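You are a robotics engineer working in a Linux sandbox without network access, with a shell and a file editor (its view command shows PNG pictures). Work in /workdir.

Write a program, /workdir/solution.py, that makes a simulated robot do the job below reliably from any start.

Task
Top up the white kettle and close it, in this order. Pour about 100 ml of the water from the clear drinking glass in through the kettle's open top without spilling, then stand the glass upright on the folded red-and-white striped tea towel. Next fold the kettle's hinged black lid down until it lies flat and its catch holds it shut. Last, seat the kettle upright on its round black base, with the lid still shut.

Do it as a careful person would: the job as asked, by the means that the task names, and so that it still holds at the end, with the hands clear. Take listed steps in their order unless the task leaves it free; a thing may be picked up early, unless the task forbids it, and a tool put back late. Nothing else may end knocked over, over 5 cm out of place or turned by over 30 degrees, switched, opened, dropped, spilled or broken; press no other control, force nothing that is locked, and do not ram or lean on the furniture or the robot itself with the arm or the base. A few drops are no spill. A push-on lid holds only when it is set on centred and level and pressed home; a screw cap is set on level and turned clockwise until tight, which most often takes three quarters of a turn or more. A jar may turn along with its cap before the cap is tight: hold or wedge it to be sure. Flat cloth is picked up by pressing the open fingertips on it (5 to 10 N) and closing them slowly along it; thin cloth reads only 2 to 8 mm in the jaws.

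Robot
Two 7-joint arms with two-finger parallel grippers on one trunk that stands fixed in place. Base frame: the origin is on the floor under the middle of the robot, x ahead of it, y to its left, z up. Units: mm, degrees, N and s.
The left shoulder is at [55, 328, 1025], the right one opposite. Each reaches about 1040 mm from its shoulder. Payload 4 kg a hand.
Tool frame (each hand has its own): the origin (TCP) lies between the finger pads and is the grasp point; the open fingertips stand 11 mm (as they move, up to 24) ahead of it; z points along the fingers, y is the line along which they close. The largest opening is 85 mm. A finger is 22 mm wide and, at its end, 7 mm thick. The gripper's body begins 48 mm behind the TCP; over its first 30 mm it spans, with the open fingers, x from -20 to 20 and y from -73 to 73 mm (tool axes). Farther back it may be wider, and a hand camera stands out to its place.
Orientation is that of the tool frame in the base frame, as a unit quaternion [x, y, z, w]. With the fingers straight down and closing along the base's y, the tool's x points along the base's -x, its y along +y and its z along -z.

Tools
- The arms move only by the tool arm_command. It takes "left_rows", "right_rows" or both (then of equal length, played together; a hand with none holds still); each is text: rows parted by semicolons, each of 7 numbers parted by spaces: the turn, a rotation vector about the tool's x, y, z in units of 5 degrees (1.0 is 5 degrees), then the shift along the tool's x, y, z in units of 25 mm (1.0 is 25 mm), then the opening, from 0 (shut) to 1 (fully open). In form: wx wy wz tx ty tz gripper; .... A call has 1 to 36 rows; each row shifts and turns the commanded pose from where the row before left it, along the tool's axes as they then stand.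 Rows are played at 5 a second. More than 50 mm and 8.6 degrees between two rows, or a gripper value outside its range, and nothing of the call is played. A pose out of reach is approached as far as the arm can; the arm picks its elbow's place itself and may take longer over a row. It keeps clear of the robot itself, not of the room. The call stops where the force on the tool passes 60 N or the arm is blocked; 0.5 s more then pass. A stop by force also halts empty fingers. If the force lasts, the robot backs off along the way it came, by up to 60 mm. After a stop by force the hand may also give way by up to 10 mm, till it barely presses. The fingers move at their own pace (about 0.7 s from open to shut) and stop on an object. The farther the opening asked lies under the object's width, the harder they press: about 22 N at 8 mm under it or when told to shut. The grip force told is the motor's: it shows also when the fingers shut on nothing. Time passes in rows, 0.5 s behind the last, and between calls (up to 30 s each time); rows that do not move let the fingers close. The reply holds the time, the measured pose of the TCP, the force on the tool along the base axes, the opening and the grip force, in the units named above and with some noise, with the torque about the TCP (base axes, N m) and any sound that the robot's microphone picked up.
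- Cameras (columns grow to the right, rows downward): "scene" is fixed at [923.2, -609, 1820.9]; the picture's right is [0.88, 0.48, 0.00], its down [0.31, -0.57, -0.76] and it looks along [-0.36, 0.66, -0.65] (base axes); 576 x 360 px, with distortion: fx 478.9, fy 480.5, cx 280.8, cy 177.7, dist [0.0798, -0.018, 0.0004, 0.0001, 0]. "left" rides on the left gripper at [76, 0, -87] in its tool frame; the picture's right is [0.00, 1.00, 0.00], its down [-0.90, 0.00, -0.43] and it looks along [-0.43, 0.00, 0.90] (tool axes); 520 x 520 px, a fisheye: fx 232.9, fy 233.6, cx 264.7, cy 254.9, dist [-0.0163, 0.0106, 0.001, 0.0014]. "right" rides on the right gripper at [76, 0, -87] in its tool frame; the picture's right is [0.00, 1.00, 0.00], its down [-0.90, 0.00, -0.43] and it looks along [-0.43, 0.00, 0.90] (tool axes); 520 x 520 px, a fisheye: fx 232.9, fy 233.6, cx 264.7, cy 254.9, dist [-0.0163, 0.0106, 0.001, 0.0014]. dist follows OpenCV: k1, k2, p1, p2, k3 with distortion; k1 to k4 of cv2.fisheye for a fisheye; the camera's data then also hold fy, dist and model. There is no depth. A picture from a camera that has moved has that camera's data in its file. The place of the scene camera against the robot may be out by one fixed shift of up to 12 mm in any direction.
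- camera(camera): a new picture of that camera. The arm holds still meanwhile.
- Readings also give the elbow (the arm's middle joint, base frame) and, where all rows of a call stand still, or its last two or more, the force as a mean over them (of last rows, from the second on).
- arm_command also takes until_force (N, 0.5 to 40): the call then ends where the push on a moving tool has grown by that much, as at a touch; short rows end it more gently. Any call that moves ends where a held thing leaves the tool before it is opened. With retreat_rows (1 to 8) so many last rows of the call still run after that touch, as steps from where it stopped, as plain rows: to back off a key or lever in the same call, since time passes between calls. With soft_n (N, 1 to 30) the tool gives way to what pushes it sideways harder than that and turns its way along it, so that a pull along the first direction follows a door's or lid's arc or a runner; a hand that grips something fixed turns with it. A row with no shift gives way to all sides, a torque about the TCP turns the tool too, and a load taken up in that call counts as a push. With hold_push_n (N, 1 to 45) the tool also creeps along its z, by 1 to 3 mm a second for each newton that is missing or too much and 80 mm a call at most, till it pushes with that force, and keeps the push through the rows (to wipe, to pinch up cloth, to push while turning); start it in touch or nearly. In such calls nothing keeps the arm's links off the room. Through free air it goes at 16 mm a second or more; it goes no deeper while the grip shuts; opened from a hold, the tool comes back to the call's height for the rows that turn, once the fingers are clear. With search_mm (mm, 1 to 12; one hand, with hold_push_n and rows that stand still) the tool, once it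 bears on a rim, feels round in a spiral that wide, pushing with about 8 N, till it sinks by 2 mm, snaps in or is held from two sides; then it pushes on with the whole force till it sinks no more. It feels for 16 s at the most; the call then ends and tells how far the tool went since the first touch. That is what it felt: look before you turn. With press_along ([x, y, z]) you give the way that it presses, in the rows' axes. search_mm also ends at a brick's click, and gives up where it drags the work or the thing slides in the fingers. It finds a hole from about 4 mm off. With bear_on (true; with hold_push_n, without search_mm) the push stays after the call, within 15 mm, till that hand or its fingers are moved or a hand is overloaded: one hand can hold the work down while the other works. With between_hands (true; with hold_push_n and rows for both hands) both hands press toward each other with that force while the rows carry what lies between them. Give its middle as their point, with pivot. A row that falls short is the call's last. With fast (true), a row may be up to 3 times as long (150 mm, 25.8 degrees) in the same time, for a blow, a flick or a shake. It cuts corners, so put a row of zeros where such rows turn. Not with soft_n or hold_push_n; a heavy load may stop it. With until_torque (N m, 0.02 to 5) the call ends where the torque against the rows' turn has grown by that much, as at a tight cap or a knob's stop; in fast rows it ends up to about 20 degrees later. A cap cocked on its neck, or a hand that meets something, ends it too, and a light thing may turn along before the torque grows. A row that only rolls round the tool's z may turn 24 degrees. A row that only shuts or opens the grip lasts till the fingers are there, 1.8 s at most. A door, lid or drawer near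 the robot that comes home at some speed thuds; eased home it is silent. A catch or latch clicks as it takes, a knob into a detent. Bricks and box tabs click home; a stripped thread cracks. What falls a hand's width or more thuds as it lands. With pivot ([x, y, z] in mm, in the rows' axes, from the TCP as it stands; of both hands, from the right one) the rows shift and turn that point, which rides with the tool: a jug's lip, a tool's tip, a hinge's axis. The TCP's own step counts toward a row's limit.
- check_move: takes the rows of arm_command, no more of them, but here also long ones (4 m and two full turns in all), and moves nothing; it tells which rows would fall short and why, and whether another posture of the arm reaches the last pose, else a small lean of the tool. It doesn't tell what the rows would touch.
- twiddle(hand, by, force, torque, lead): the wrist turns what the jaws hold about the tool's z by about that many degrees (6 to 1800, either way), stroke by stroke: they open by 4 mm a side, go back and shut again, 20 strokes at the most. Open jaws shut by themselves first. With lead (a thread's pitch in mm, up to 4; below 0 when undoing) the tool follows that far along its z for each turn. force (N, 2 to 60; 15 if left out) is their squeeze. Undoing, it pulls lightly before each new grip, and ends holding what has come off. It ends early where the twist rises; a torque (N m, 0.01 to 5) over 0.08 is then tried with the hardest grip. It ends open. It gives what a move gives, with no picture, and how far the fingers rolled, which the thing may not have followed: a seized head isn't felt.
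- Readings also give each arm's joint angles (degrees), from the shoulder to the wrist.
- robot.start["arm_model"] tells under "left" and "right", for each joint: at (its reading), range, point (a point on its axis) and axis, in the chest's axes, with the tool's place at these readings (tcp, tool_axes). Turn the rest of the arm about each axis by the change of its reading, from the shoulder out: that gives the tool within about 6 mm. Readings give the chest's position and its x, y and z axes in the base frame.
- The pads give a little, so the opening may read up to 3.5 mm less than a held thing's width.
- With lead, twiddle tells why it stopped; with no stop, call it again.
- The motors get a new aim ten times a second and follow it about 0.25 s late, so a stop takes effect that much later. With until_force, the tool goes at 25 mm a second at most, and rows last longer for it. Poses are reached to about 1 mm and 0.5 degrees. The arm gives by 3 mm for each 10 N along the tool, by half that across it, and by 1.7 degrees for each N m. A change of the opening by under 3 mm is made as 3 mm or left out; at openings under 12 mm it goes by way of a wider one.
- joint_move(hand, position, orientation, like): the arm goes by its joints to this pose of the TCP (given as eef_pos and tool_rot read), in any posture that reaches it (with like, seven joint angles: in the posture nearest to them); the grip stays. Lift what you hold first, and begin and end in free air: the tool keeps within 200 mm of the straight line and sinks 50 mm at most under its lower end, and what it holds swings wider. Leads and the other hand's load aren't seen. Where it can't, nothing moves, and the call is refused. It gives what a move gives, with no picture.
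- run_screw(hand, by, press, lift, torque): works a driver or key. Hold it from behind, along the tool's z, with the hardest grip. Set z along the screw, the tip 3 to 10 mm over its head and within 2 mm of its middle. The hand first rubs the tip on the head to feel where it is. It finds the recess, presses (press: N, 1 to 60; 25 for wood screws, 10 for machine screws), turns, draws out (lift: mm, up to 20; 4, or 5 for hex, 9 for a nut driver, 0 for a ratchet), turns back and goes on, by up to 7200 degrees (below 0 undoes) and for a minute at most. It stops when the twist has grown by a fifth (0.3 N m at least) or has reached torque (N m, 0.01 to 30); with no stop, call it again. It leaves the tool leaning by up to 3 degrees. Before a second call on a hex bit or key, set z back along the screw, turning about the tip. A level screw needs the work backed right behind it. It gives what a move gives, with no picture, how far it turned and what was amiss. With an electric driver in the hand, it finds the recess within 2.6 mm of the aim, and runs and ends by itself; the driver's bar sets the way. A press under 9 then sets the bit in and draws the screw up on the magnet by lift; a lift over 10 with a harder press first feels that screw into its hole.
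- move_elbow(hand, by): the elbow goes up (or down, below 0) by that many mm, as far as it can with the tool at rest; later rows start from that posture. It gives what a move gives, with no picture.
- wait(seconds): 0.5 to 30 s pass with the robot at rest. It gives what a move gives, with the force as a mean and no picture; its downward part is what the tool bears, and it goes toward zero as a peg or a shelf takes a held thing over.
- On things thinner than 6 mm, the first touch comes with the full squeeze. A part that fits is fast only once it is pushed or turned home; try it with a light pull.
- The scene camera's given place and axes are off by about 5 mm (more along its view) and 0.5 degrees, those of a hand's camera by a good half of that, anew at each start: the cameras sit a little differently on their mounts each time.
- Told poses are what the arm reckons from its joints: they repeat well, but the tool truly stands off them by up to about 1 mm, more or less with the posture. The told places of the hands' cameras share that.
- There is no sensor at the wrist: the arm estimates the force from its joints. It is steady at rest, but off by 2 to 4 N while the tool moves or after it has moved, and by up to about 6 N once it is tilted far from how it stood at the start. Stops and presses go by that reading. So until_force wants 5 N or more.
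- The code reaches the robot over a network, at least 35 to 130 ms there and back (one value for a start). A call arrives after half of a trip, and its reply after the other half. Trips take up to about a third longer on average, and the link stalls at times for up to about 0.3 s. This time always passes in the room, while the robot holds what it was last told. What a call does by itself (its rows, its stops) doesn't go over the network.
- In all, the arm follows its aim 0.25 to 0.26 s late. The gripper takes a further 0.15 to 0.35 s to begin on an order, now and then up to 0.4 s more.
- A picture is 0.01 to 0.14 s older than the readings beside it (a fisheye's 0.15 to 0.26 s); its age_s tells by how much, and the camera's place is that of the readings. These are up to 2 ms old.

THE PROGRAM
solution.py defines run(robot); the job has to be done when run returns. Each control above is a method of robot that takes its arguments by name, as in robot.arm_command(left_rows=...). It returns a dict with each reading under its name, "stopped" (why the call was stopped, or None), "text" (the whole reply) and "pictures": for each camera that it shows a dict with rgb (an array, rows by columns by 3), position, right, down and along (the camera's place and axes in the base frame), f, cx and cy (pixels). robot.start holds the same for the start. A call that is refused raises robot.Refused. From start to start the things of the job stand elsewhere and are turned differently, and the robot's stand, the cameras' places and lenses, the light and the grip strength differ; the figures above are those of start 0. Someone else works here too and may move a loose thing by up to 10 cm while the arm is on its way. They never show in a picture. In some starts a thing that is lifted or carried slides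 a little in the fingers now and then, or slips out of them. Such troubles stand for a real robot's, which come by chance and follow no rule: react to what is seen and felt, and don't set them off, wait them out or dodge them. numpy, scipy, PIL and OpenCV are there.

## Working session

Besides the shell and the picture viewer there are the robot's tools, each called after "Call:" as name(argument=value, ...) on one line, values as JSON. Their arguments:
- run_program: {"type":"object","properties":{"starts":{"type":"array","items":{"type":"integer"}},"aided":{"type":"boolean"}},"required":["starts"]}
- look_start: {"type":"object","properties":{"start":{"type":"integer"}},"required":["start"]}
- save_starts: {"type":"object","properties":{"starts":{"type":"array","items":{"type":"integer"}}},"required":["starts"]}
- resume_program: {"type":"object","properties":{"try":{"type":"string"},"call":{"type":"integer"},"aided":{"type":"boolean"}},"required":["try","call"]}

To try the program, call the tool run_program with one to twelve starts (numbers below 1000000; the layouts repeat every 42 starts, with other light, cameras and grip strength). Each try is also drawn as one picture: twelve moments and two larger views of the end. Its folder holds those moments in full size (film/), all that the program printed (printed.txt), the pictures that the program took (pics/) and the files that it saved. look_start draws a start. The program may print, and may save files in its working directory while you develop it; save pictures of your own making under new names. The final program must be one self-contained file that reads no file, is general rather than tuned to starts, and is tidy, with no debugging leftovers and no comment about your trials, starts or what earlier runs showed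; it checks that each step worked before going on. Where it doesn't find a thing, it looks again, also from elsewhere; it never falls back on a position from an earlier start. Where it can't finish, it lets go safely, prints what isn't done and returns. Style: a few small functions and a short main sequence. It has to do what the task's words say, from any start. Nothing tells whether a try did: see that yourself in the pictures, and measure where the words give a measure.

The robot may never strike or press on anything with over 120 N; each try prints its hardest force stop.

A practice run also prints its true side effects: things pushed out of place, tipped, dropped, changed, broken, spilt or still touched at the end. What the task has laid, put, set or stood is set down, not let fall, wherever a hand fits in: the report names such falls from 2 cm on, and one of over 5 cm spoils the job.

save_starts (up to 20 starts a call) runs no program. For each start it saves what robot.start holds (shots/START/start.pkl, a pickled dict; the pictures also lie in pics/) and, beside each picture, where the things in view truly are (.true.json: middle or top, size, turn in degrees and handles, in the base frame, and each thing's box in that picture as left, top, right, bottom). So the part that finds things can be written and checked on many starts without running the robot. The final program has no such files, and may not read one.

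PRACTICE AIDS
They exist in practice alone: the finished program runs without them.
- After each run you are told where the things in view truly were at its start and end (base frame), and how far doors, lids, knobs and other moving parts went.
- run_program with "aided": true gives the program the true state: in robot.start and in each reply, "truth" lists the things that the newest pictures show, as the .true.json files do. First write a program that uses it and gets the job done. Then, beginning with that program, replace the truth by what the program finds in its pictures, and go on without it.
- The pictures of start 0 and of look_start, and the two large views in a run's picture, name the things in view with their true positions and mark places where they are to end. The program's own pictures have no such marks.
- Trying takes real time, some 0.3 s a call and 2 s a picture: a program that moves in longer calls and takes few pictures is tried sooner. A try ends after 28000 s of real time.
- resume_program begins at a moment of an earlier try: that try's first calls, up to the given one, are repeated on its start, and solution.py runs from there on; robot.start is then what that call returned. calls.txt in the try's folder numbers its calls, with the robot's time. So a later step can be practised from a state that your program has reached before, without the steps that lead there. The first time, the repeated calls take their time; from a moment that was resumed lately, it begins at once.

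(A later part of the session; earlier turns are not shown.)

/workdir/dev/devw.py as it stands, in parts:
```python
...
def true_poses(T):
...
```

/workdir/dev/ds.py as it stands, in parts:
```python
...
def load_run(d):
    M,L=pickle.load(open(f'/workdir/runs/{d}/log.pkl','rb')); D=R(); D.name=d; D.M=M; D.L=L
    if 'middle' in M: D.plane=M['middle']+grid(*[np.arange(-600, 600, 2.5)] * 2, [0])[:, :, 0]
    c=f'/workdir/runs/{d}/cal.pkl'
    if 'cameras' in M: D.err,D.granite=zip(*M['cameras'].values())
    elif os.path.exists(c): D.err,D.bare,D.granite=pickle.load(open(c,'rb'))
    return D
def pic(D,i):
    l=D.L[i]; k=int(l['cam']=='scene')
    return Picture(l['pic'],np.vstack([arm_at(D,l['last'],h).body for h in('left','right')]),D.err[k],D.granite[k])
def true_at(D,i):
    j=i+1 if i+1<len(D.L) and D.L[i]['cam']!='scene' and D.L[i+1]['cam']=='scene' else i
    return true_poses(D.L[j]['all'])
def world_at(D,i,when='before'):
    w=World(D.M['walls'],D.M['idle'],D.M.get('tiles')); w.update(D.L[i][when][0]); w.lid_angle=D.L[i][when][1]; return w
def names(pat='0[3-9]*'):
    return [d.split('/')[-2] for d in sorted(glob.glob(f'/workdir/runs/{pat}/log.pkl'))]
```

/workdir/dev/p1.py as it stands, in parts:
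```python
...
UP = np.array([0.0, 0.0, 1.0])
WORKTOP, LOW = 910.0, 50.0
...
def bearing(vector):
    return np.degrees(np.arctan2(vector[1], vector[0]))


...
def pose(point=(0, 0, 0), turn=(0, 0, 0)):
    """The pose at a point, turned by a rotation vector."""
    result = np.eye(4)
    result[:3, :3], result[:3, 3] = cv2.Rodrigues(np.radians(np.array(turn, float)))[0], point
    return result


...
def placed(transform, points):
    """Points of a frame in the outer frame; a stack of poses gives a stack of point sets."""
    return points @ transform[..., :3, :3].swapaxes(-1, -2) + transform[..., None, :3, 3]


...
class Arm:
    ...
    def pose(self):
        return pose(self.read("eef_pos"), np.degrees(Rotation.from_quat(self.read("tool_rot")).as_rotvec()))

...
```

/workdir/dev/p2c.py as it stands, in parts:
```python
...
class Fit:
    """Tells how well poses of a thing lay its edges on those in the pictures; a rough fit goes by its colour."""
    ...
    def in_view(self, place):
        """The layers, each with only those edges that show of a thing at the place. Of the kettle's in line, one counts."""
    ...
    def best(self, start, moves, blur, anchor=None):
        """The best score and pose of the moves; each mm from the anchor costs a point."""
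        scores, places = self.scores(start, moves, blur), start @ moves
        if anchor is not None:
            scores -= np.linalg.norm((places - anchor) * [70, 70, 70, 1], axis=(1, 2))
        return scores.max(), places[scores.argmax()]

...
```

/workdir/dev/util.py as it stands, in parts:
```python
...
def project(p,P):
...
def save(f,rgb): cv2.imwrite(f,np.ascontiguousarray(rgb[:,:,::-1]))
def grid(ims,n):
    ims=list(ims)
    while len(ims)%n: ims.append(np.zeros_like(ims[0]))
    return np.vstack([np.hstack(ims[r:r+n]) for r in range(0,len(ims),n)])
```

Call:
run_program(starts=[6302,6310,6322,8415,8417,8426,8436,8407,8401,8403,8404,8405])

```text
start 6302: the program ran to its end; ended at 410 s after 290 calls; force stops 0; side effects: none; picture: runs/054_start6302/film.png
truly, at the start (base frame, mm): drinking glass middle [715.0, 531.0, 956.0], turned -93.0 degrees; kettle middle [395.0, 530.0, 1008.0], turned -100.0 degrees; folded tea towel middle [156.0, 651.0, 918.0], turned -43.0 degrees; kettle lid middle [392.0, 509.0, 1166.0], turned to 81.8 degrees (shut 0.0, open 82.0); kettle base top [343.0, 811.0, 927.0], turned -138.0 degrees; kettle switch middle [296.0, 524.0, 932.0], turned to 0.0 degrees (shut 0.0, open 14.0); top kitchen unit drawer middle [408.0, 618.0, 787.0], slid to 0.0 (shut 0.0, open 475.0)
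truly, at the end (base frame, mm): drinking glass middle [156.0, 649.0, 973.0], turned -35.0 degrees; kettle middle [373.0, 804.0, 1024.0], turned -12.0 degrees; folded tea towel middle [156.0, 651.0, 918.0], turned -43.0 degrees; kettle lid middle [346.0, 810.0, 1125.0], turned to -0.0 degrees (shut 0.0, open 82.0); kettle switch middle [377.0, 704.0, 948.0], turned to 0.0 degrees (shut 0.0, open 14.0); kettle base middle [343.0, 811.0, 921.0], turned -48.0 degrees; top kitchen unit drawer middle [408.0, 618.0, 787.0], slid to 0.0 (shut 0.0, open 475.0); kettle base cord middle [570.0, 837.0, 958.0]; kettle base plug middle [705.0, 833.0, 1080.0], turned -45.0 degrees; second kitchen unit drawer middle [408.0, 618.0, 642.0], slid to 0.0 (shut 0.0, open 475.0); empty condensed milk tin middle [742.0, 714.0, 951.0], turned -135.0 degrees
truly, parts that move: kettle lid turns from 0 (shut) to 82 (open) degrees: 81.8 at the start, -0 to 81.9 on the way, -0 at the end; kettle switch turns from 0 (shut) to 14 (open) degrees: 0 at the start, 0 to 0 on the way, 0 at the end; top kitchen unit drawer slides from 0 (shut) to 475 (open) mm: 0 at the start, 0 to 0 on the way, 0 at the end; tap spout turns from 0 (shut) to 60 (open) degrees: 0 at the start, 0 to 0 on the way, 0 at the end; tap lever turns from 0 (shut) to 40 (open) degrees: -0 at the start, -0 to -0 on the way, -0 at the end; second kitchen unit drawer slides from 0 (shut) to 475 (open) mm: 0 at the start, 0 to 0 on the way, 0 at the end
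l w2 arrange [ 0. 38.] arrange [ 0. 45.] unwindAbout 100 ml were poured.
 UNSEEN42 to UNSEEN46 to seats [20. 20.] [218 click] seats [20. 20.] lift 15 short 0 off [ 0.7  0.1 18.8] F7 final [-0.9 -2. ]All done.
 cpu60

start 6310: the program ran to its end; ended at 342 s after 213 calls; force stops 0; side effects: none; picture: runs/054_start6310/film.png
truly, at the start (base frame, mm): drinking glass middle [453.0, -473.0, 956.0], turned 138.0 degrees; kettle middle [638.0, -555.0, 1008.0], turned -147.0 degrees; folded tea towel middle [593.0, -257.0, 918.0], turned 89.0 degrees; kettle lid middle [620.0, -567.0, 1166.0], turned to 81.8 degrees (shut 0.0, open 82.0); kettle base top [903.0, -444.0, 927.0], turned -46.0 degrees; kettle switch middle [566.0, -487.0, 932.0], turned to 0.0 degrees (shut 0.0, open 14.0); top kitchen unit drawer middle [653.0, -372.0, 787.0], slid to 0.0 (shut 0.0, open 475.0)
truly, at the end (base frame, mm): drinking glass middle [590.0, -255.0, 973.0], turned 49.0 degrees; kettle middle [883.0, -471.0, 1028.0], turned -147.0 degrees; folded tea towel middle [593.0, -257.0, 918.0], turned 89.0 degrees; kettle lid middle [912.0, -456.0, 1128.0], turned to -0.0 degrees (shut 0.0, open 82.0); kettle base top [901.0, -453.0, 927.0], turned -42.0 degrees; kettle switch middle [806.0, -402.0, 957.0], turned to 0.0 degrees (shut 0.0, open 14.0); kettle base middle [901.0, -453.0, 921.0], turned 48.0 degrees; kettle base cord middle [853.0, -531.0, 959.0]; kettle base plug middle [868.0, -670.0, 1080.0], turned -135.0 degrees; top kitchen unit drawer middle [653.0, -372.0, 787.0], slid to 0.0 (shut 0.0, open 475.0); empty condensed milk tin middle [750.0, -707.0, 951.0], turned 135.0 degrees; washing-up liquid cap middle [664.0, -762.0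, 1091.0], turned -135.0 degrees
truly, parts that move: kettle lid turns from 0 (shut) to 82 (open) degrees: 81.8 at the start, -0 to 81.8 on the way, -0 at the end; kettle switch turns from 0 (shut) to 14 (open) degrees: 0 at the start, 0 to 0 on the way, 0 at the end; top kitchen unit drawer slides from 0 (shut) to 475 (open) mm: 0 at the start, 0 to 0 on the way, 0 at the end; tap spout turns from 0 (shut) to 60 (open) degrees: 0 at the start, 0 to 0 on the way, 0 at the end; tap lever turns from 0 (shut) to 40 (open) degrees: -0 at the start, -0 to -0 on the way, -0 at the end; second kitchen unit drawer slides from 0 (shut) to 475 (open) mm: 0 at the start, 0 to 0 on the way, 0 at the end
 againr w2 unwindAbout 96 ml were poured.
 seats [20. 20.] [140 click] seats [20. 20.] lift 17 short 0 off [-0.2  1.3 24.8] F3 final [1.2 0.8]All done.
 cpu86

start 6322: the program ran to its end; ended at 361 s after 227 calls; force stops 0; side effects: none; picture: runs/054_start6322/film.png
truly, at the start (base frame, mm): drinking glass middle [535.0, 380.0, 956.0], turned -1.0 degrees; kettle middle [577.0, 609.0, 1008.0], turned 105.0 degrees; folded tea towel middle [339.0, 456.0, 918.0], turned 28.0 degrees; kettle lid middle [571.0, 630.0, 1166.0], turned to 81.8 degrees (shut 0.0, open 82.0); kettle base top [480.0, 868.0, 927.0], turned 34.0 degrees; top kitchen unit drawer middle [408.0, 618.0, 787.0], slid to 0.0 (shut 0.0, open 475.0)
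truly, at the end (base frame, mm): drinking glass middle [339.0, 453.0, 973.0], turned 8.0 degrees; kettle middle [456.0, 872.0, 1027.0], turned -178.0 degrees; folded tea towel middle [339.0, 456.0, 918.0], turned 28.0 degrees; kettle lid middle [483.0, 878.0, 1128.0], turned to -0.0 degrees (shut 0.0, open 82.0); kettle base cord middle [564.0, 823.0, 959.0]; kettle base middle [494.0, 867.0, 921.0], turned 131.0 degrees; kettle base plug middle [705.0, 833.0, 1080.0], turned -45.0 degrees; empty condensed milk tin middle [742.0, 714.0, 951.0], turned -135.0 degrees; top kitchen unit drawer middle [408.0, 618.0, 787.0], slid to 0.0 (shut 0.0, open 475.0); washing-up liquid cap middle [797.0, 629.0, 1091.0], turned -45.0 degrees; bottle of washing-up liquid middle [797.0, 629.0, 1002.0], turned -45.0 degrees
truly, parts that move: kettle lid turns from 0 (shut) to 82 (open) degrees: 81.8 at the start, -0 to 81.8 on the way, -0 at the end; top kitchen unit drawer slides from 0 (shut) to 475 (open) mm: 0 at the start, 0 to 0 on the way, 0 at the end; kettle switch turns from 0 (shut) to 14 (open) degrees: 0 at the start, 0 to 0 on the way, 0 at the end; tap spout turns from 0 (shut) to 60 (open) degrees: 0 at the start, 0 to 0 on the way, 0 at the end; second kitchen unit drawer slides from 0 (shut) to 475 (open) mm: 0 at the start, 0 to 0 on the way, 0 at the end
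l w2 unwindAbout 102 ml were poured.
 seats [20. 20.] unwind [133 click] seats [20. 20.] unwind lift 16 short 0 off [-4.2 -0.7 20. ] F2 final [-3.4  1. ]All done.
 cpu66

start 8415: the program ran to its end; ended at 291 s after 204 calls; force stops 0; side effects: none; picture: runs/054_start8415/film.png
truly, at the start (base frame, mm): drinking glass middle [432.0, 472.0, 956.0], turned -49.0 degrees; kettle middle [620.0, 570.0, 1008.0], turned -45.0 degrees; folded tea towel middle [300.0, 601.0, 918.0], turned 142.0 degrees; kettle lid middle [636.0, 555.0, 1166.0], turned to 81.8 degrees (shut 0.0, open 82.0); kettle base top [392.0, 832.0, 927.0], turned 132.0 degrees; kettle switch middle [569.0, 484.0, 932.0], turned to 0.0 degrees (shut 0.0, open 14.0); top kitchen unit drawer middle [408.0, 618.0, 787.0], slid to 0.0 (shut 0.0, open 475.0)
truly, at the end (base frame, mm): drinking glass middle [299.0, 600.0, 973.0], turned -29.0 degrees; kettle middle [414.0, 810.0, 1024.0], turned -37.0 degrees; folded tea towel middle [300.0, 601.0, 918.0], turned 142.0 degrees; kettle lid middle [392.0, 827.0, 1125.0], turned to -0.0 degrees (shut 0.0, open 82.0); kettle switch middle [376.0, 718.0, 948.0], turned to 0.0 degrees (shut 0.0, open 14.0); kettle base middle [392.0, 832.0, 921.0], turned -138.0 degrees; kettle base cord middle [573.0, 772.0, 971.0]; top kitchen unit drawer middle [408.0, 618.0, 787.0], slid to 0.0 (shut 0.0, open 475.0); kettle base plug middle [705.0, 833.0, 1080.0], turned -45.0 degrees; empty condensed milk tin middle [742.0, 714.0, 951.0], turned -135.0 degrees; second kitchen unit drawer middle [408.0, 618.0, 642.0], slid to 0.0 (shut 0.0, open 475.0)
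truly, parts that move: kettle lid turns from 0 (shut) to 82 (open) degrees: 81.8 at the start, -0 to 81.8 on the way, -0 at the end; kettle switch turns from 0 (shut) to 14 (open) degrees: 0 at the start, 0 to 0 on the way, 0 at the end; top kitchen unit drawer slides from 0 (shut) to 475 (open) mm: 0 at the start, 0 to 0 on the way, 0 at the end; second kitchen unit drawer slides from 0 (shut) to 475 (open) mm: 0 at the start, 0 to 0 on the way, 0 at the end; tap spout turns from 0 (shut) to 60 (open) degrees: 0 at the start, 0 to 0 on the way, 0 at the end; tap lever turns from 0 (shut) to 40 (open) degrees: -0 at the start, -0 to -0 on the way, -0 at the end
l w2 unwindAbout 100 ml were poured.
 seats [20. 20.] [137 click] seats [20. 20.] lift 14 short 0 off [-1.2  0.4 17.9] F8 final [-1.8 -3.5]All done.
 cpu38

start 8417: the program ran to its end; ended at 340 s after 225 calls; force stops 0; side effects: none; picture: runs/054_start8417/film.png
truly, at the start (base frame, mm): drinking glass middle [445.0, -489.0, 956.0], turned -53.0 degrees; kettle middle [649.0, -579.0, 1008.0], turned 51.0 degrees; folded tea towel middle [640.0, -199.0, 918.0], turned -17.0 degrees; kettle lid middle [662.0, -562.0, 1166.0], turned to 81.8 degrees (shut 0.0, open 82.0); kettle base top [856.0, -394.0, 927.0], turned 33.0 degrees; door lever middle [8.0, 660.0, 1021.0], turned to -0.0 degrees (shut 0.0, open 40.0); top kitchen unit drawer middle [618.0, -408.0, 787.0], slid to 0.0 (shut 0.0, open 475.0)
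truly, at the end (base frame, mm): drinking glass middle [639.0, -201.0, 973.0], turned -43.0 degrees; kettle middle [828.0, -379.0, 1024.0], turned 153.0 degrees; folded tea towel middle [640.0, -199.0, 918.0], turned -17.0 degrees; kettle lid middle [853.0, -392.0, 1125.0], turned to -0.0 degrees (shut 0.0, open 82.0); kettle base cord middle [781.0, -567.0, 966.0]; kettle base plug middle [833.0, -705.0, 1080.0], turned -135.0 degrees; kettle base middle [856.0, -394.0, 921.0], turned 123.0 degrees; kettle switch middle [850.0, -282.0, 948.0], turned to 0.0 degrees (shut 0.0, open 14.0); empty condensed milk tin middle [714.0, -742.0, 951.0], turned 135.0 degrees; washing-up liquid cap middle [629.0, -797.0, 1091.0], turned -135.0 degrees; bottle of washing-up liquid middle [629.0, -797.0, 1002.0], turned -135.0 degrees; door lever middle [8.0, 660.0, 1021.0], turned to -0.0 degrees (shut 0.0, open 40.0)
truly, parts that move: kettle lid turns from 0 (shut) to 82 (open) degrees: 81.8 at the start, -0 to 81.8 on the way, -0 at the end; door lever turns from 0 (shut) to 40 (open) degrees: -0 at the start, -0 to -0 on the way, -0 at the end; top kitchen unit drawer slides from 0 (shut) to 475 (open) mm: 0 at the start, 0 to 0 on the way, 0 at the end; kettle switch turns from 0 (shut) to 14 (open) degrees: 0 at the start, 0 to 0 on the way, 0 at the end; tap spout turns from 0 (shut) to 60 (open) degrees: 0 at the start, 0 to 0 on the way, 0 at the end; tap lever turns from 0 (shut) to 40 (open) degrees: -0 at the start, -0 to -0 on the way, -0 at the end; second kitchen unit drawer slides from 0 (shut) to 475 (open) mm: 0 at the start, 0 to 0 on the way, 0 at the end
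 againr w2 unwindAbout 104 ml were poured.
 seats [20. 20.] unwind [135 click] seats [20. 20.] lift 16 short 0 UNSEEN50 ba UNSEEN52 ba off [-1.3 -0.4 17.4] F16 final [0.5 0.4]All done.
 cpu52

start 8426: the program ran to its end; ended at 315 s after 204 calls; force stops 0; side effects: none; picture: runs/054_start8426/film.png
truly, at the start (base frame, mm): drinking glass middle [455.0, -486.0, 956.0], turned -147.0 degrees; kettle middle [635.0, -585.0, 1008.0], turned -148.0 degrees; folded tea towel middle [544.0, -330.0, 918.0], turned -48.0 degrees; kettle lid middle [617.0, -597.0, 1166.0], turned to 81.8 degrees (shut 0.0, open 82.0); kettle base top [868.0, -479.0, 927.0], turned 178.0 degrees; kettle switch middle [564.0, -515.0, 932.0], turned to 0.0 degrees (shut 0.0, open 14.0); door lever middle [8.0, 660.0, 1021.0], turned to -0.0 degrees (shut 0.0, open 40.0); top kitchen unit drawer middle [618.0, -408.0, 787.0], slid to 0.0 (shut 0.0, open 475.0)
truly, at the end (base frame, mm): drinking glass middle [544.0, -328.0, 973.0], turned 112.0 degrees; kettle middle [842.0, -496.0, 1024.0], turned -149.0 degrees; folded tea towel middle [544.0, -330.0, 918.0], turned -48.0 degrees; kettle lid middle [866.0, -482.0, 1125.0], turned to -0.0 degrees (shut 0.0, open 82.0); kettle switch middle [772.0, -425.0, 948.0], turned to 0.0 degrees (shut 0.0, open 14.0); kettle base middle [868.0, -479.0, 921.0], turned -92.0 degrees; kettle base cord middle [878.0, -613.0, 952.0]; kettle base plug middle [833.0, -705.0, 1080.0], turned -135.0 degrees; door lever middle [8.0, 660.0, 1021.0], turned to -0.0 degrees (shut 0.0, open 40.0); empty condensed milk tin middle [714.0, -742.0, 951.0], turned 135.0 degrees
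truly, parts that move: kettle lid turns from 0 (shut) to 82 (open) degrees: 81.8 at the start, -0 to 81.8 on the way, -0 at the end; kettle switch turns from 0 (shut) to 14 (open) degrees: 0 at the start, 0 to 0 on the way, 0 at the end; door lever turns from 0 (shut) to 40 (open) degrees: -0 at the start, -0 to -0 on the way, -0 at the end; top kitchen unit drawer slides from 0 (shut) to 475 (open) mm: 0 at the start, 0 to 0 on the way, 0 at the end; second kitchen unit drawer slides from 0 (shut) to 475 (open) mm: 0 at the start, 0 to 0 on the way, 0 at the end; tap spout turns from 0 (shut) to 60 (open) degrees: 0 at the start, 0 to 0 on the way, 0 at the end
r w2 unwindAbout 102 ml were poured.
 seats [20. 20.] [130 click] seats [20. 20.] lift 15 short 0 off [-0.8 -0.2 16.1] F15 final [ 0.8 -0.5]All done.
 cpu68

start 8436: the program ran to its end; ended at 491 s after 313 calls; force stops 0; side effects: none; picture: runs/054_start8436/film.png
truly, at the start (base frame, mm): drinking glass middle [387.0, -359.0, 956.0], turned -87.0 degrees; kettle middle [603.0, -590.0, 1008.0], turned -147.0 degrees; folded tea towel middle [574.0, -286.0, 918.0], turned -105.0 degrees; kettle lid middle [585.0, -602.0, 1166.0], turned to 81.8 degrees (shut 0.0, open 82.0); kettle base top [868.0, -479.0, 927.0], turned -137.0 degrees; kettle switch middle [530.0, -522.0, 932.0], turned to 0.0 degrees (shut 0.0, open 14.0); door lever middle [8.0, 660.0, 1021.0], turned to -0.0 degrees (shut 0.0, open 40.0); kettle base middle [868.0, -479.0, 921.0], turned -47.0 degrees
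truly, at the end (base frame, mm): kettle middle [870.0, -538.0, 1029.0], turned -112.0 degrees; folded tea towel middle [574.0, -286.0, 918.0], turned -105.0 degrees; kettle lid middle [874.0, -509.0, 1129.0], turned to -0.0 degrees (shut 0.0, open 82.0); kettle switch middle [776.0, -526.0, 947.0], turned to 0.0 degrees (shut 0.0, open 14.0); kettle base middle [877.0, -512.0, 921.0], turned -44.0 degrees; kettle base cord middle [875.0, -581.0, 956.0]; kettle base plug middle [833.0, -705.0, 1080.0], turned -135.0 degrees; empty condensed milk tin middle [714.0, -742.0, 951.0], turned 135.0 degrees; door lever middle [8.0, 660.0, 1021.0], turned to -0.0 degrees (shut 0.0, open 40.0); washing-up liquid cap middle [629.0, -797.0, 1091.0], turned -135.0 degrees; bottle of washing-up liquid middle [629.0, -797.0, 1002.0], turned -135.0 degrees
truly, parts that move: kettle lid turns from 0 (shut) to 82 (open) degrees: 81.8 at the start, -0 to 81.8 on the way, -0 at the end; kettle switch turns from 0 (shut) to 14 (open) degrees: 0 at the start, 0 to 0 on the way, 0 at the end; door lever turns from 0 (shut) to 40 (open) degrees: -0 at the start, -0 to -0 on the way, -0 at the end; second kitchen unit drawer slides from 0 (shut) to 475 (open) mm: 0 at the start, 0 to 0 on the way, 0 at the end; top kitchen unit drawer slides from 0 (shut) to 475 (open) mm: 0 at the start, 0 to 0 on the way, 0 at the end; tap spout turns from 0 (shut) to 60 (open) degrees: 0 at the start, 0 to 0 on the way, 0 at the end
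r w2 ODD tin [453.5  97.9] unwindAbout 100 ml were poured.
 seats [20. 20.] [133 click] UNSEEN38 ke seats [20. 20.] lift 14 short 0 off [ 9.7  3.  22.1] F2 off [ 1.6  5.5 24.6] F9 final [9.7 7.1] seats [20. 20.] arrange [ 0. 15.] arrange [ 0. 15.] lift 15 UNSEEN78 ba off [ 2.  -1.5 23.1] F7 final [4.7 1.2]All done.
 cpu114

start 8407: the program ran to its end; ended at 319 s after 217 calls; force stops 0; side effects: none; picture: runs/054_start8407/film.png
truly, at the start (base frame, mm): drinking glass middle [649.0, -24.0, 956.0], turned -72.0 degrees; kettle middle [843.0, 109.0, 1008.0], turned -102.0 degrees; folded tea towel middle [571.0, 227.0, 918.0], turned -1.0 degrees; kettle lid middle [839.0, 88.0, 1166.0], turned to 81.8 degrees (shut 0.0, open 82.0); kettle base top [915.0, 357.0, 927.0], turned 89.0 degrees
truly, at the end (base frame, mm): drinking glass middle [569.0, 228.0, 973.0], turned -72.0 degrees; kettle middle [910.0, 327.0, 1024.0], turned -97.0 degrees; folded tea towel middle [571.0, 227.0, 918.0], turned -1.0 degrees; kettle lid middle [914.0, 355.0, 1125.0], turned to -0.0 degrees (shut 0.0, open 82.0); kettle switch middle [811.0, 316.0, 948.0], turned to 0.0 degrees (shut 0.0, open 14.0); kettle base middle [915.0, 357.0, 921.0], turned 179.0 degrees; kettle base cord middle [971.0, 196.0, 966.0]; top kitchen unit drawer middle [725.0, 249.0, 787.0], slid to 0.0 (shut 0.0, open 475.0); kettle base plug middle [1088.0, 190.0, 1080.0], turned -90.0 degrees; empty condensed milk tin middle [1030.0, 80.0, 951.0], turned -180.0 degrees; washing-up liquid cap middle [1008.0, -19.0, 1091.0], turned -90.0 degrees; bottle of washing-up liquid middle [1008.0, -19.0, 1002.0], turned -90.0 degrees; second kitchen unit drawer middle [725.0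, 249.0, 642.0], slid to 0.0 (shut 0.0, open 475.0)
truly, parts that move: kettle lid turns from 0 (shut) to 82 (open) degrees: 81.8 at the start, -0 to 81.8 on the way, -0 at the end; kettle switch turns from 0 (shut) to 14 (open) degrees: 0 at the start, 0 to 0 on the way, 0 at the end; top kitchen unit drawer slides from 0 (shut) to 475 (open) mm: 0 at the start, 0 to 0 on the way, 0 at the end; tap spout turns from 0 (shut) to 60 (open) degrees: 0 at the start, 0 to 0 on the way, 0 at the end; second kitchen unit drawer slides from 0 (shut) to 475 (open) mm: 0 at the start, 0 to 0 on the way, 0 at the end
 againl w2 unwindAbout 100 ml were poured.
 seats [20. 20.] [142 click] seats [20. 20.] lift 14 short 0 UNSEEN54 ba off [ 0.5 -0.2 17.9] F12 final [-1.5  0.6]All done.
 cpu56

start 8401: the program ran to its end; ended at 462 s after 318 calls; force stops 0; side effects: none; picture: runs/054_start8401/film.png
truly, at the start (base frame, mm): drinking glass middle [608.0, 65.0, 956.0], turned 143.0 degrees; kettle middle [881.0, -23.0, 1008.0], turned 89.0 degrees; folded tea towel middle [604.0, 340.0, 918.0], turned 143.0 degrees; kettle lid middle [880.0, -1.0, 1166.0], turned to 81.8 degrees (shut 0.0, open 82.0); kettle base top [953.0, 324.0, 927.0], turned -107.0 degrees
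truly, at the end (base frame, mm): drinking glass middle [601.0, 336.0, 973.0], turned 176.0 degrees; kettle middle [938.0, 351.0, 1024.0], turned 125.0 degrees; folded tea towel middle [604.0, 340.0, 918.0], turned 144.0 degrees; kettle lid middle [954.0, 327.0, 1125.0], turned to -0.0 degrees (shut 0.0, open 82.0); kettle base middle [952.0, 326.0, 921.0], turned -18.0 degrees; kettle base cord middle [1048.0, 278.0, 962.0]; kettle base plug middle [1088.0, 140.0, 1080.0], turned -90.0 degrees; top kitchen unit drawer middle [725.0, 199.0, 787.0], slid to 0.0 (shut 0.0, open 475.0); empty condensed milk tin middle [1030.0, 30.0, 951.0], turned -180.0 degrees; washing-up liquid cap middle [1009.0, -72.0, 1091.0], turned -89.0 degrees; bottle of washing-up liquid middle [1009.0, -72.0, 1002.0], turned -89.0 degrees; second kitchen unit drawer middle [725.0, 199.0, 642.0], slid to 0.0 (shut 0.0, open 475.0)
truly, parts that move: kettle lid turns from 0 (shut) to 82 (open) degrees: 81.8 at the start, -0 to 82 on the way, -0 at the end; kettle switch turns from 0 (shut) to 14 (open) degrees: 0 at the start, 0 to 0 on the way, 0 at the end; top kitchen unit drawer slides from 0 (shut) to 475 (open) mm: 0 at the start, 0 to 0 on the way, 0 at the end; tap spout turns from 0 (shut) to 60 (open) degrees: 0 at the start, 0 to 0 on the way, 0 at the end; second kitchen unit drawer slides from 0 (shut) to 475 (open) mm: 0 at the start, 0 to 0 on the way, 0 at the end
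 againl w2 arrange [  0. -15.]About 100 ml were poured.
 seats [ 0. 12.] arrange [ 0. 45.] arrange [60.  0.] [209 click] unwind seats [ 1. 12.] lift 14 short 15 cannot cannot cannot cannot cannot off [-0.4 -3.3 16.6] F13 final [ 3.6 -1.4]All done.
 cpu81

start 8403: the program ran to its end; ended at 376 s after 253 calls; force stops 0; side effects: none; picture: runs/054_start8403/film.png
truly, at the start (base frame, mm): drinking glass middle [616.0, -38.0, 956.0], turned 75.0 degrees; kettle middle [870.0, 63.0, 1008.0], turned -98.0 degrees; folded tea towel middle [626.0, 202.0, 918.0], turned 30.0 degrees; kettle lid middle [868.0, 41.0, 1166.0], turned to 81.8 degrees (shut 0.0, open 82.0); kettle base top [897.0, 303.0, 927.0], turned 85.0 degrees
truly, at the end (base frame, mm): drinking glass middle [626.0, 201.0, 973.0], turned 76.0 degrees; kettle middle [883.0, 276.0, 1024.0], turned -108.0 degrees; folded tea towel middle [626.0, 202.0, 918.0], turned 30.0 degrees; kettle lid middle [893.0, 302.0, 1125.0], turned to -0.0 degrees (shut 0.0, open 82.0); kettle switch middle [784.0, 284.0, 948.0], turned to 0.0 degrees (shut 0.0, open 14.0); kettle base middle [897.0, 303.0, 921.0], turned 175.0 degrees; kettle base cord middle [960.0, 153.0, 974.0]; top kitchen unit drawer middle [725.0, 199.0, 787.0], slid to 0.0 (shut 0.0, open 475.0); kettle base plug middle [1088.0, 140.0, 1080.0], turned -90.0 degrees; empty condensed milk tin middle [1030.0, 30.0, 951.0], turned -180.0 degrees; washing-up liquid cap middle [1008.0, -69.0, 1091.0], turned -90.0 degrees; bottle of washing-up liquid middle [1008.0, -69.0, 1002.0], turned -90.0 degrees; second kitchen unit drawer middle [725.0, 199.0, 642.0], slid to 0.0 (shut 0.0, open 475.0)
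truly, parts that move: kettle lid turns from 0 (shut) to 82 (open) degrees: 81.8 at the start, -0 to 81.9 on the way, -0 at the end; kettle switch turns from 0 (shut) to 14 (open) degrees: 0 at the start, 0 to 0 on the way, 0 at the end; top kitchen unit drawer slides from 0 (shut) to 475 (open) mm: 0 at the start, 0 to 0 on the way, 0 at the end; second kitchen unit drawer slides from 0 (shut) to 475 (open) mm: 0 at the start, 0 to 0 on the way, 0 at the end; tap spout turns from 0 (shut) to 60 (open) degrees: 0 at the start, 0 to 0 on the way, 0 at the end
 againl w2 unwindAbout 95 ml were poured.
 UNSEEN34 gl seats [20. 20.] arrange [  0. -15.] [175 click] seats [20. 20.] lift 14 short 0 off [ 1.3  1.6 18.2] F12 final [-4.8  1.8]All done.
 cpu74

start 8404: the program ran to its end; ended at 373 s after 243 calls; force stops 0; side effects: none; picture: runs/054_start8404/film.png
truly, at the start (base frame, mm): drinking glass middle [640.0, -130.0, 956.0], turned -3.0 degrees; kettle middle [864.0, 2.0, 1008.0], turned -98.0 degrees; folded tea towel middle [605.0, 136.0, 918.0], turned -46.0 degrees; kettle lid middle [861.0, -20.0, 1166.0], turned to 81.8 degrees (shut 0.0, open 82.0); kettle base top [888.0, 303.0, 927.0], turned 54.0 degrees
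truly, at the end (base frame, mm): drinking glass middle [604.0, 135.0, 973.0], turned -2.0 degrees; kettle middle [879.0, 272.0, 1024.0], turned -109.0 degrees; folded tea towel middle [605.0, 136.0, 918.0], turned -46.0 degrees; kettle lid middle [889.0, 298.0, 1125.0], turned to -0.0 degrees (shut 0.0, open 82.0); kettle switch middle [780.0, 280.0, 948.0], turned to 0.0 degrees (shut 0.0, open 14.0); kettle base middle [888.0, 303.0, 921.0], turned 144.0 degrees; kettle base cord middle [943.0, 188.0, 975.0]; top kitchen unit drawer middle [725.0, 199.0, 787.0], slid to 0.0 (shut 0.0, open 475.0); kettle base plug middle [1088.0, 140.0, 1080.0], turned -90.0 degrees; empty condensed milk tin middle [1030.0, 30.0, 951.0], turned -180.0 degrees; washing-up liquid cap middle [1008.0, -69.0, 1091.0], turned -90.0 degrees; bottle of washing-up liquid middle [1008.0, -69.0, 1002.0], turned -90.0 degrees; second kitchen unit drawer middle [725.0, 199.0, 642.0], slid to 0.0 (shut 0.0, open 475.0)
truly, parts that move: kettle lid turns from 0 (shut) to 82 (open) degrees: 81.8 at the start, -0 to 82 on the way, -0 at the end; kettle switch turns from 0 (shut) to 14 (open) degrees: 0 at the start, 0 to 0 on the way, 0 at the end; top kitchen unit drawer slides from 0 (shut) to 475 (open) mm: 0 at the start, 0 to 0 on the way, 0 at the end; tap spout turns from 0 (shut) to 60 (open) degrees: 0 at the start, 0 to 0 on the way, 0 at the end; second kitchen unit drawer slides from 0 (shut) to 475 (open) mm: 0 at the start, 0 to 0 on the way, 0 at the end
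 againl w2 unwindAbout 97 ml were poured.
 MOVED32 bo 35 seats [20. 20.] arrange [  0. -15.] MOVED44 bo 25 [166 click] seats [20. 20.] lift 15 short 0 UNSEEN58 ba off [ 2.  -0.  19.3] F12 final [-1.6 -2. ]All done.
 cpu89

start 8405: the program ran to its end; ended at 546 s after 370 calls; force stops 0; side effects: none; picture: runs/054_start8405/film.png
truly, at the start (base frame, mm): drinking glass middle [655.0, 134.0, 956.0], turned 72.0 degrees; kettle middle [914.0, 33.0, 1008.0], turned -89.0 degrees; folded tea towel middle [646.0, 362.0, 918.0], turned 129.0 degrees; kettle lid middle [915.0, 11.0, 1166.0], turned to 81.8 degrees (shut 0.0, open 82.0); kettle base top [934.0, 329.0, 927.0], turned 163.0 degrees
truly, at the end (base frame, mm): drinking glass middle [644.0, 358.0, 973.0], turned 64.0 degrees; kettle middle [911.0, 350.0, 1024.0], turned 134.0 degrees; folded tea towel middle [646.0, 362.0, 918.0], turned 129.0 degrees; kettle lid middle [930.0, 329.0, 1125.0], turned to -0.0 degrees (shut 0.0, open 82.0); kettle base middle [934.0, 329.0, 921.0], turned -107.0 degrees; kettle base cord middle [1075.0, 176.0, 943.0]; top kitchen unit drawer middle [775.0, 199.0, 787.0], slid to 0.0 (shut 0.0, open 475.0); kettle base plug middle [1138.0, 140.0, 1080.0], turned -90.0 degrees; empty condensed milk tin middle [1080.0, 30.0, 951.0], turned -180.0 degrees; washing-up liquid cap middle [1058.0, -69.0, 1091.0], turned -90.0 degrees; bottle of washing-up liquid middle [1058.0, -69.0, 1002.0], turned -90.0 degrees; second kitchen unit drawer middle [775.0, 199.0, 642.0], slid to 0.0 (shut 0.0, open 475.0)
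truly, parts that move: kettle lid turns from 0 (shut) to 82 (open) degrees: 81.8 at the start, -0 to 81.9 on the way, -0 at the end; kettle switch turns from 0 (shut) to 14 (open) degrees: 0 at the start, 0 to 0 on the way, 0 at the end; top kitchen unit drawer slides from 0 (shut) to 475 (open) mm: 0 at the start, 0 to 0 on the way, 0 at the end; second kitchen unit drawer slides from 0 (shut) to 475 (open) mm: 0 at the start, 0 to 0 on the way, 0 at the end; tap spout turns from 0 (shut) to 60 (open) degrees: 0 at the start, 0 to 0 on the way, 0 at the end
l w2 unwindAbout 96 ml were poured.
 seats [12. 20.] arrange [  0. -45.] arrange [  0. -45.] arrange [60.  0.] arrange [  0. -45.] [283 click] seats [12. 20.] unwind lift 16 short 0 off [-1.5 -1.3 17.4] F16 final [-1.  -1.3]All done.
 cpu70
```

View /workdir/runs/054_start8436/film.png

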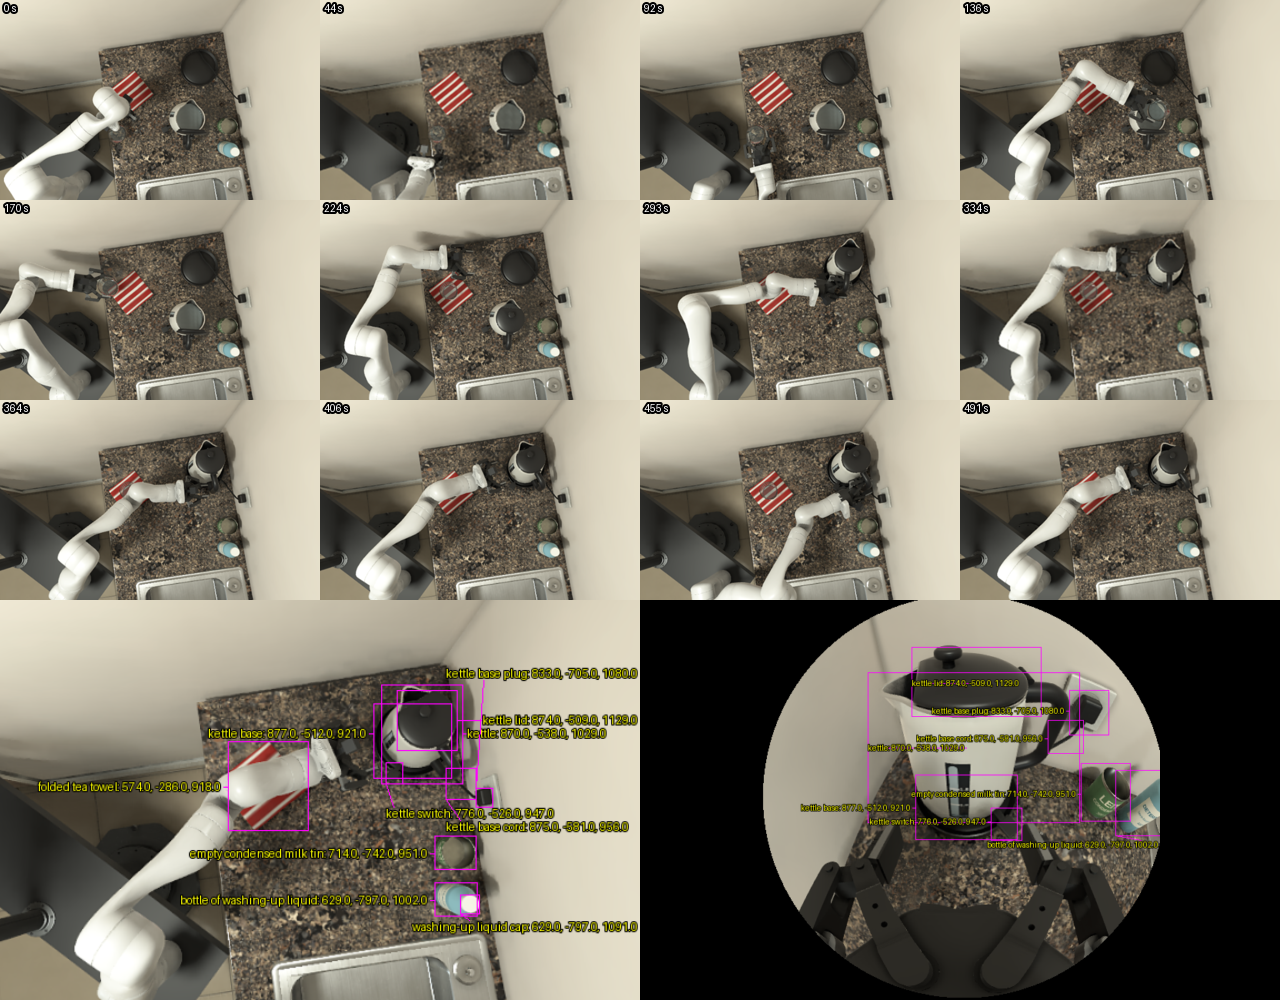

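```bash
cd /workdir/dev; cat > h12.py <<'EOF'
from ds import *
def kt(c,yaw,lid):
    return true_poses({'kettle':dict(centre=list(c),yaw=yaw,tilt=1,foot_top_z=[0,0]),'kettle lid':dict(centre=list(lid))})['kettle']
D=load_run('054_start8436'); K=kt((870,-538,1029),-112,(874,-509,1129)); print(K[:3,3],K[:3,2]*57.3)
for i in range(50,len(D.L),2):
    w=world_at(D,i,'after'); print(i,D.L[i]['where'][2:-2],D.L[i]['name'],w['kettle'][:3,3],w['kettle'][:2,2]*57.3,round(bearing(w['kettle'][:3,0])),w['base'][:2,3])
print()
for d in names('0[34]*'):
    try: D=load_run(d)
    except Exception: continue
    if int(d.split('start')[1])%42 in (0,8,9,10,12,14,22,25,32,35,36,41) and D.L and D.L[-1].get('all') and 'after' in D.L[-1]:
        T=true_poses(D.L[-1]['all']); w=world_at(D,len(D.L)-1,'after')
        if T['kettle'][2,3]>920: print(d,'true off',(T['kettle']-T['base'])[:3,3],'tilt',T['kettle'][:2,2]*57.3,D.L[-1]['all']['kettle']['tilt'],'| k err',(w['kettle']-T['kettle'])[:3,3],(w['kettle']-T['kettle'])[:2,2]*57.3,'b err',(w['base']-T['base'])[:2,3])
EOF
python h12.py; python lk.py 054_start8436:84:kettle 054_start8436:86:kettle 054_start8436:88:base
```

```text
[ 888.7 -510.3  931.1] [-3.7  1.7 57.2]
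50 ['carry_kettle', 'lower_kettle'] base [ 872.9 -485.3  942.4] [-0.9  0.9] -148 [ 871.9 -485.5]
52 ['carry_kettle', 'lower_kettle'] base [ 882.5 -493.1  932.1] [-3.9  1.7] -149 [ 872.9 -496. ]
54 ['carry_kettle', 'lower_kettle'] base [ 876.6 -492.8  934.1] [-1.3  2.6] -148 [ 872.9 -495.5]
56 ['carry_kettle', 'lower_kettle'] base [ 874.4 -490.5  934.6] [-1.5 -1.3] -147 [ 872.9 -496. ]
58 ['carry_kettle', 'unhook'] kettle [ 882.9 -497.3  930.6] [-3.9  1.1] -145 [ 872.9 -496. ]
60 ['inspect', 'approach'] kettle [ 882.6 -498.   928.9] [-3.7  1.3] -144 [ 872.9 -496. ]
62 [] base [ 882.6 -498.   928.9] [-3.7  1.3] -144 [ 872.9 -505. ]
64 ['carry_kettle', 'best_side', 'arrange_kettle', 'approach'] kettle [ 884.7 -496.8  931.3] [-4.5  1.1] -144 [ 872.9 -505. ]
66 ['carry_kettle', 'best_side', 'arrange_kettle'] kettle [ 885.6 -498.2  931.4] [-4.7  1.2] -130 [ 872.9 -505. ]
68 ['carry_kettle', 'best_side', 'arrange_kettle', 'approach'] kettle [ 885.6 -498.2  931.4] [-4.7  1.2] -130 [ 872.9 -505. ]
70 ['carry_kettle', 'best_side', 'arrange_kettle'] kettle [ 886.5 -498.6  931. ] [-4.5  1.1] -117 [ 872.9 -505. ]
72 ['carry_kettle', 'hook_kettle', 'inspect', 'approach'] kettle [ 883.2 -499.6  928.5] [-3.3  1.5] -116 [ 872.9 -505. ]
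74 ['carry_kettle', 'hook_kettle', 'approach'] kettle [ 884.3 -498.8  931.1] [-4.1  1.2] -117 [ 872.9 -505. ]
76 ['carry_kettle', 'hook_kettle'] None [ 882.6 -489.4  957.7] [-5.4 -3.5] -113 [ 872.9 -505. ]
78 ['carry_kettle', 'lower_kettle'] base [ 882.6 -489.4  957.8] [-5.4 -3.5] -113 [ 872.9 -505. ]
80 ['carry_kettle', 'lower_kettle'] base [ 881.2 -507.5  945.9] [-1.2 -0.1] -115 [ 883.9 -509.5]
82 ['carry_kettle', 'lower_kettle'] base [ 885.9 -511.   933.1] [-0.5  0.3] -115 [ 883.9 -509.5]
84 ['carry_kettle', 'unhook'] kettle [ 888.  -511.3  931.4] [-4.2  1.8] -113 [ 883.9 -509.5]
86 ['inspect', 'approach'] kettle [ 887.6 -511.8  929.6] [-3.8  2. ] -112 [ 883.9 -509.5]
88 [] base [ 887.6 -511.8  929.6] [-3.8  2. ] -112 [ 882.9 -513. ]

033_start14 true off [-1.6 -5.1 20.3] tilt [0.6 3.4] 4 | k err [-0.2  1.5 -3.3] [-0.6 -3.4] b err [ 0.5 -0.7]
039_start4208 true off [-17.1  -8.8  20.1] tilt [2.7 1.2] 3 | k err [ 2.1  2.5 -3.1] [-2.7 -1.2] b err [ 2.  -6.7]
039_start4210 true off [ 5.2  5.5 18.8] tilt [ 2.8 -0. ] 3 | k err [ 3.4  1.7 -1.8] [-2.8  0. ] b err [1.4 3.5]
039_start4212 true off [ 5.5  4.7 19.8] tilt [-3. -1.] 3 | k err [-6.8 -2.2 -2.8] [3. 1.] b err [-0.7  1.8]
042_start4200 true off [ 7.6 -1.5 22.4] tilt [-4.8 -1.3] 4 | k err [-6.4 -1.  -5.4] [4.8 1.3] b err [ 2.3 -1.2]
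042_start4208 true off [-2.3  2.9 19.4] tilt [-3.  -0.9] 3 | k err [-5.8 -0.3 -2.4] [3.  0.9] b err [-1.5  0.9]
042_start4209 true off [-2.6 -0.3 20.3] tilt [0.2 2.7] 3 | k err [ 0.2  2.9 -3.3] [-0.2 -2.7] b err [-0.  -0.6]
043_start4222 true off [ 1.7 -0.3 19.9] tilt [-1.1  2.2] 3 | k err [-4.9  9.8 -2.9] [ 1.1 -2.2] b err [0.3 2.8]
043_start4225 true off [-3.7  3.1 20.2] tilt [-3.4  0.2] 3 | k err [-4.8  3.  -3.2] [ 3.4 -0.2] b err [-0.5  1.7]
043_start4232 true off [-0.1  1.8 19.6] tilt [1.3 2.3] 3 | k err [ 0.8  3.2 -2.6] [-1.3 -2.3] b err [0.5 0.7]
044_start4235 true off [ 0.9  6.7 20.4] tilt [-4.1 -0.5] 4 | k err [-6.1  1.2 -3.4] [4.1 0.5] b err [-0.3  1.9]
044_start4236 true off [ 8.9 17.1 21.6] tilt [-4.1 -1.3] 5 | k err [-6.5 -5.3 -4.6] [4.1 1.3] b err [-2.3  6.4]
044_start4241 true off [ 4.5  0.2 20.8] tilt [-4.1 -0.2] 4 | k err [-6.2 -0.1 -3.8] [4.1 0.2] b err [-0.9  0.2]
054_start8436:84:kettle ['attempt', 'seat_kettle', 'carry_kettle', 'unhook', 'observe', 'observe'] before 219 after 229 
054_start8436:86:kettle ['attempt', 'seat_kettle', 'inspect', 'approach', 'observe', 'observe'] before 403 after 407 
054_start8436:88:base ['attempt', 'seat_kettle', 'observe', 'observe'] before 92 after 96 
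```

```bash
cd /workdir/dev; cat > h13.py <<'EOF'
from ds import *
import util
# h13.py run idx bx by : zoomed overlays of the base
ims=[]
for a in sys.argv[1:]:
    d,i,*t=a.split(':'); i=int(i); D=load_run(d); wa=world_at(D,i,'after'); wb=world_at(D,i); ps=[pic(D,i),pic(D,i+1)]
    T=pose([*map(float,t),WORKTOP]) if t else true_at(D,i)['base']
    f=Fit(ps,wa,'base')
    print(a,'before',(wb['base']-T)[:2,3],'after',(wa['base']-T)[:2,3],'score truth %.0f after %.0f'%(f.best(T,np.eye(4)[None],1)[0],f.best(wa['base'],np.eye(4)[None],1)[0]))
    for p in ps:
        im=np.clip(255*(p.data['rgb']/255.)**0.55,0,255).astype(np.uint8); s=500/(260*p.data['f']/np.linalg.norm(p.eye-T[:3,3]))
        c=p.project(T[None,:3,3]+20*UP)[0]; o=250-s*c
        im=cv2.warpAffine(im,np.array([[s,0,o[0]],[0,s,o[1]]]),(500,500),flags=cv2.INTER_CUBIC)
        for P,col in ((wa['base'],(255,0,0)),(T,(0,255,0))):
            for E,q,_ in list(f.in_view(P))[:2]:
                if q is p:
                    for u in p.project(placed(P,E[:,0]))*s+o: cv2.circle(im,tuple(np.round(u*16).astype(int)),24,col,-1,cv2.LINE_AA,4)
        cv2.putText(im,a,(2,14),0,0.5,(255,255,0),1); ims.append(im)
util.save('v.png',util.grid(ims,4 if len(ims)>2 else 2))
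EOF
python h13.py 054_start8436:88:877:-512 054_start8436:82:877:-512
```

```text
054_start8436:88:877:-512 before [6.9 2.5] after [ 5.9 -1. ] score truth 86 after 96
054_start8436:82:877:-512 before [6.9 2.5] after [6.9 2.5] score truth 30 after 42
```

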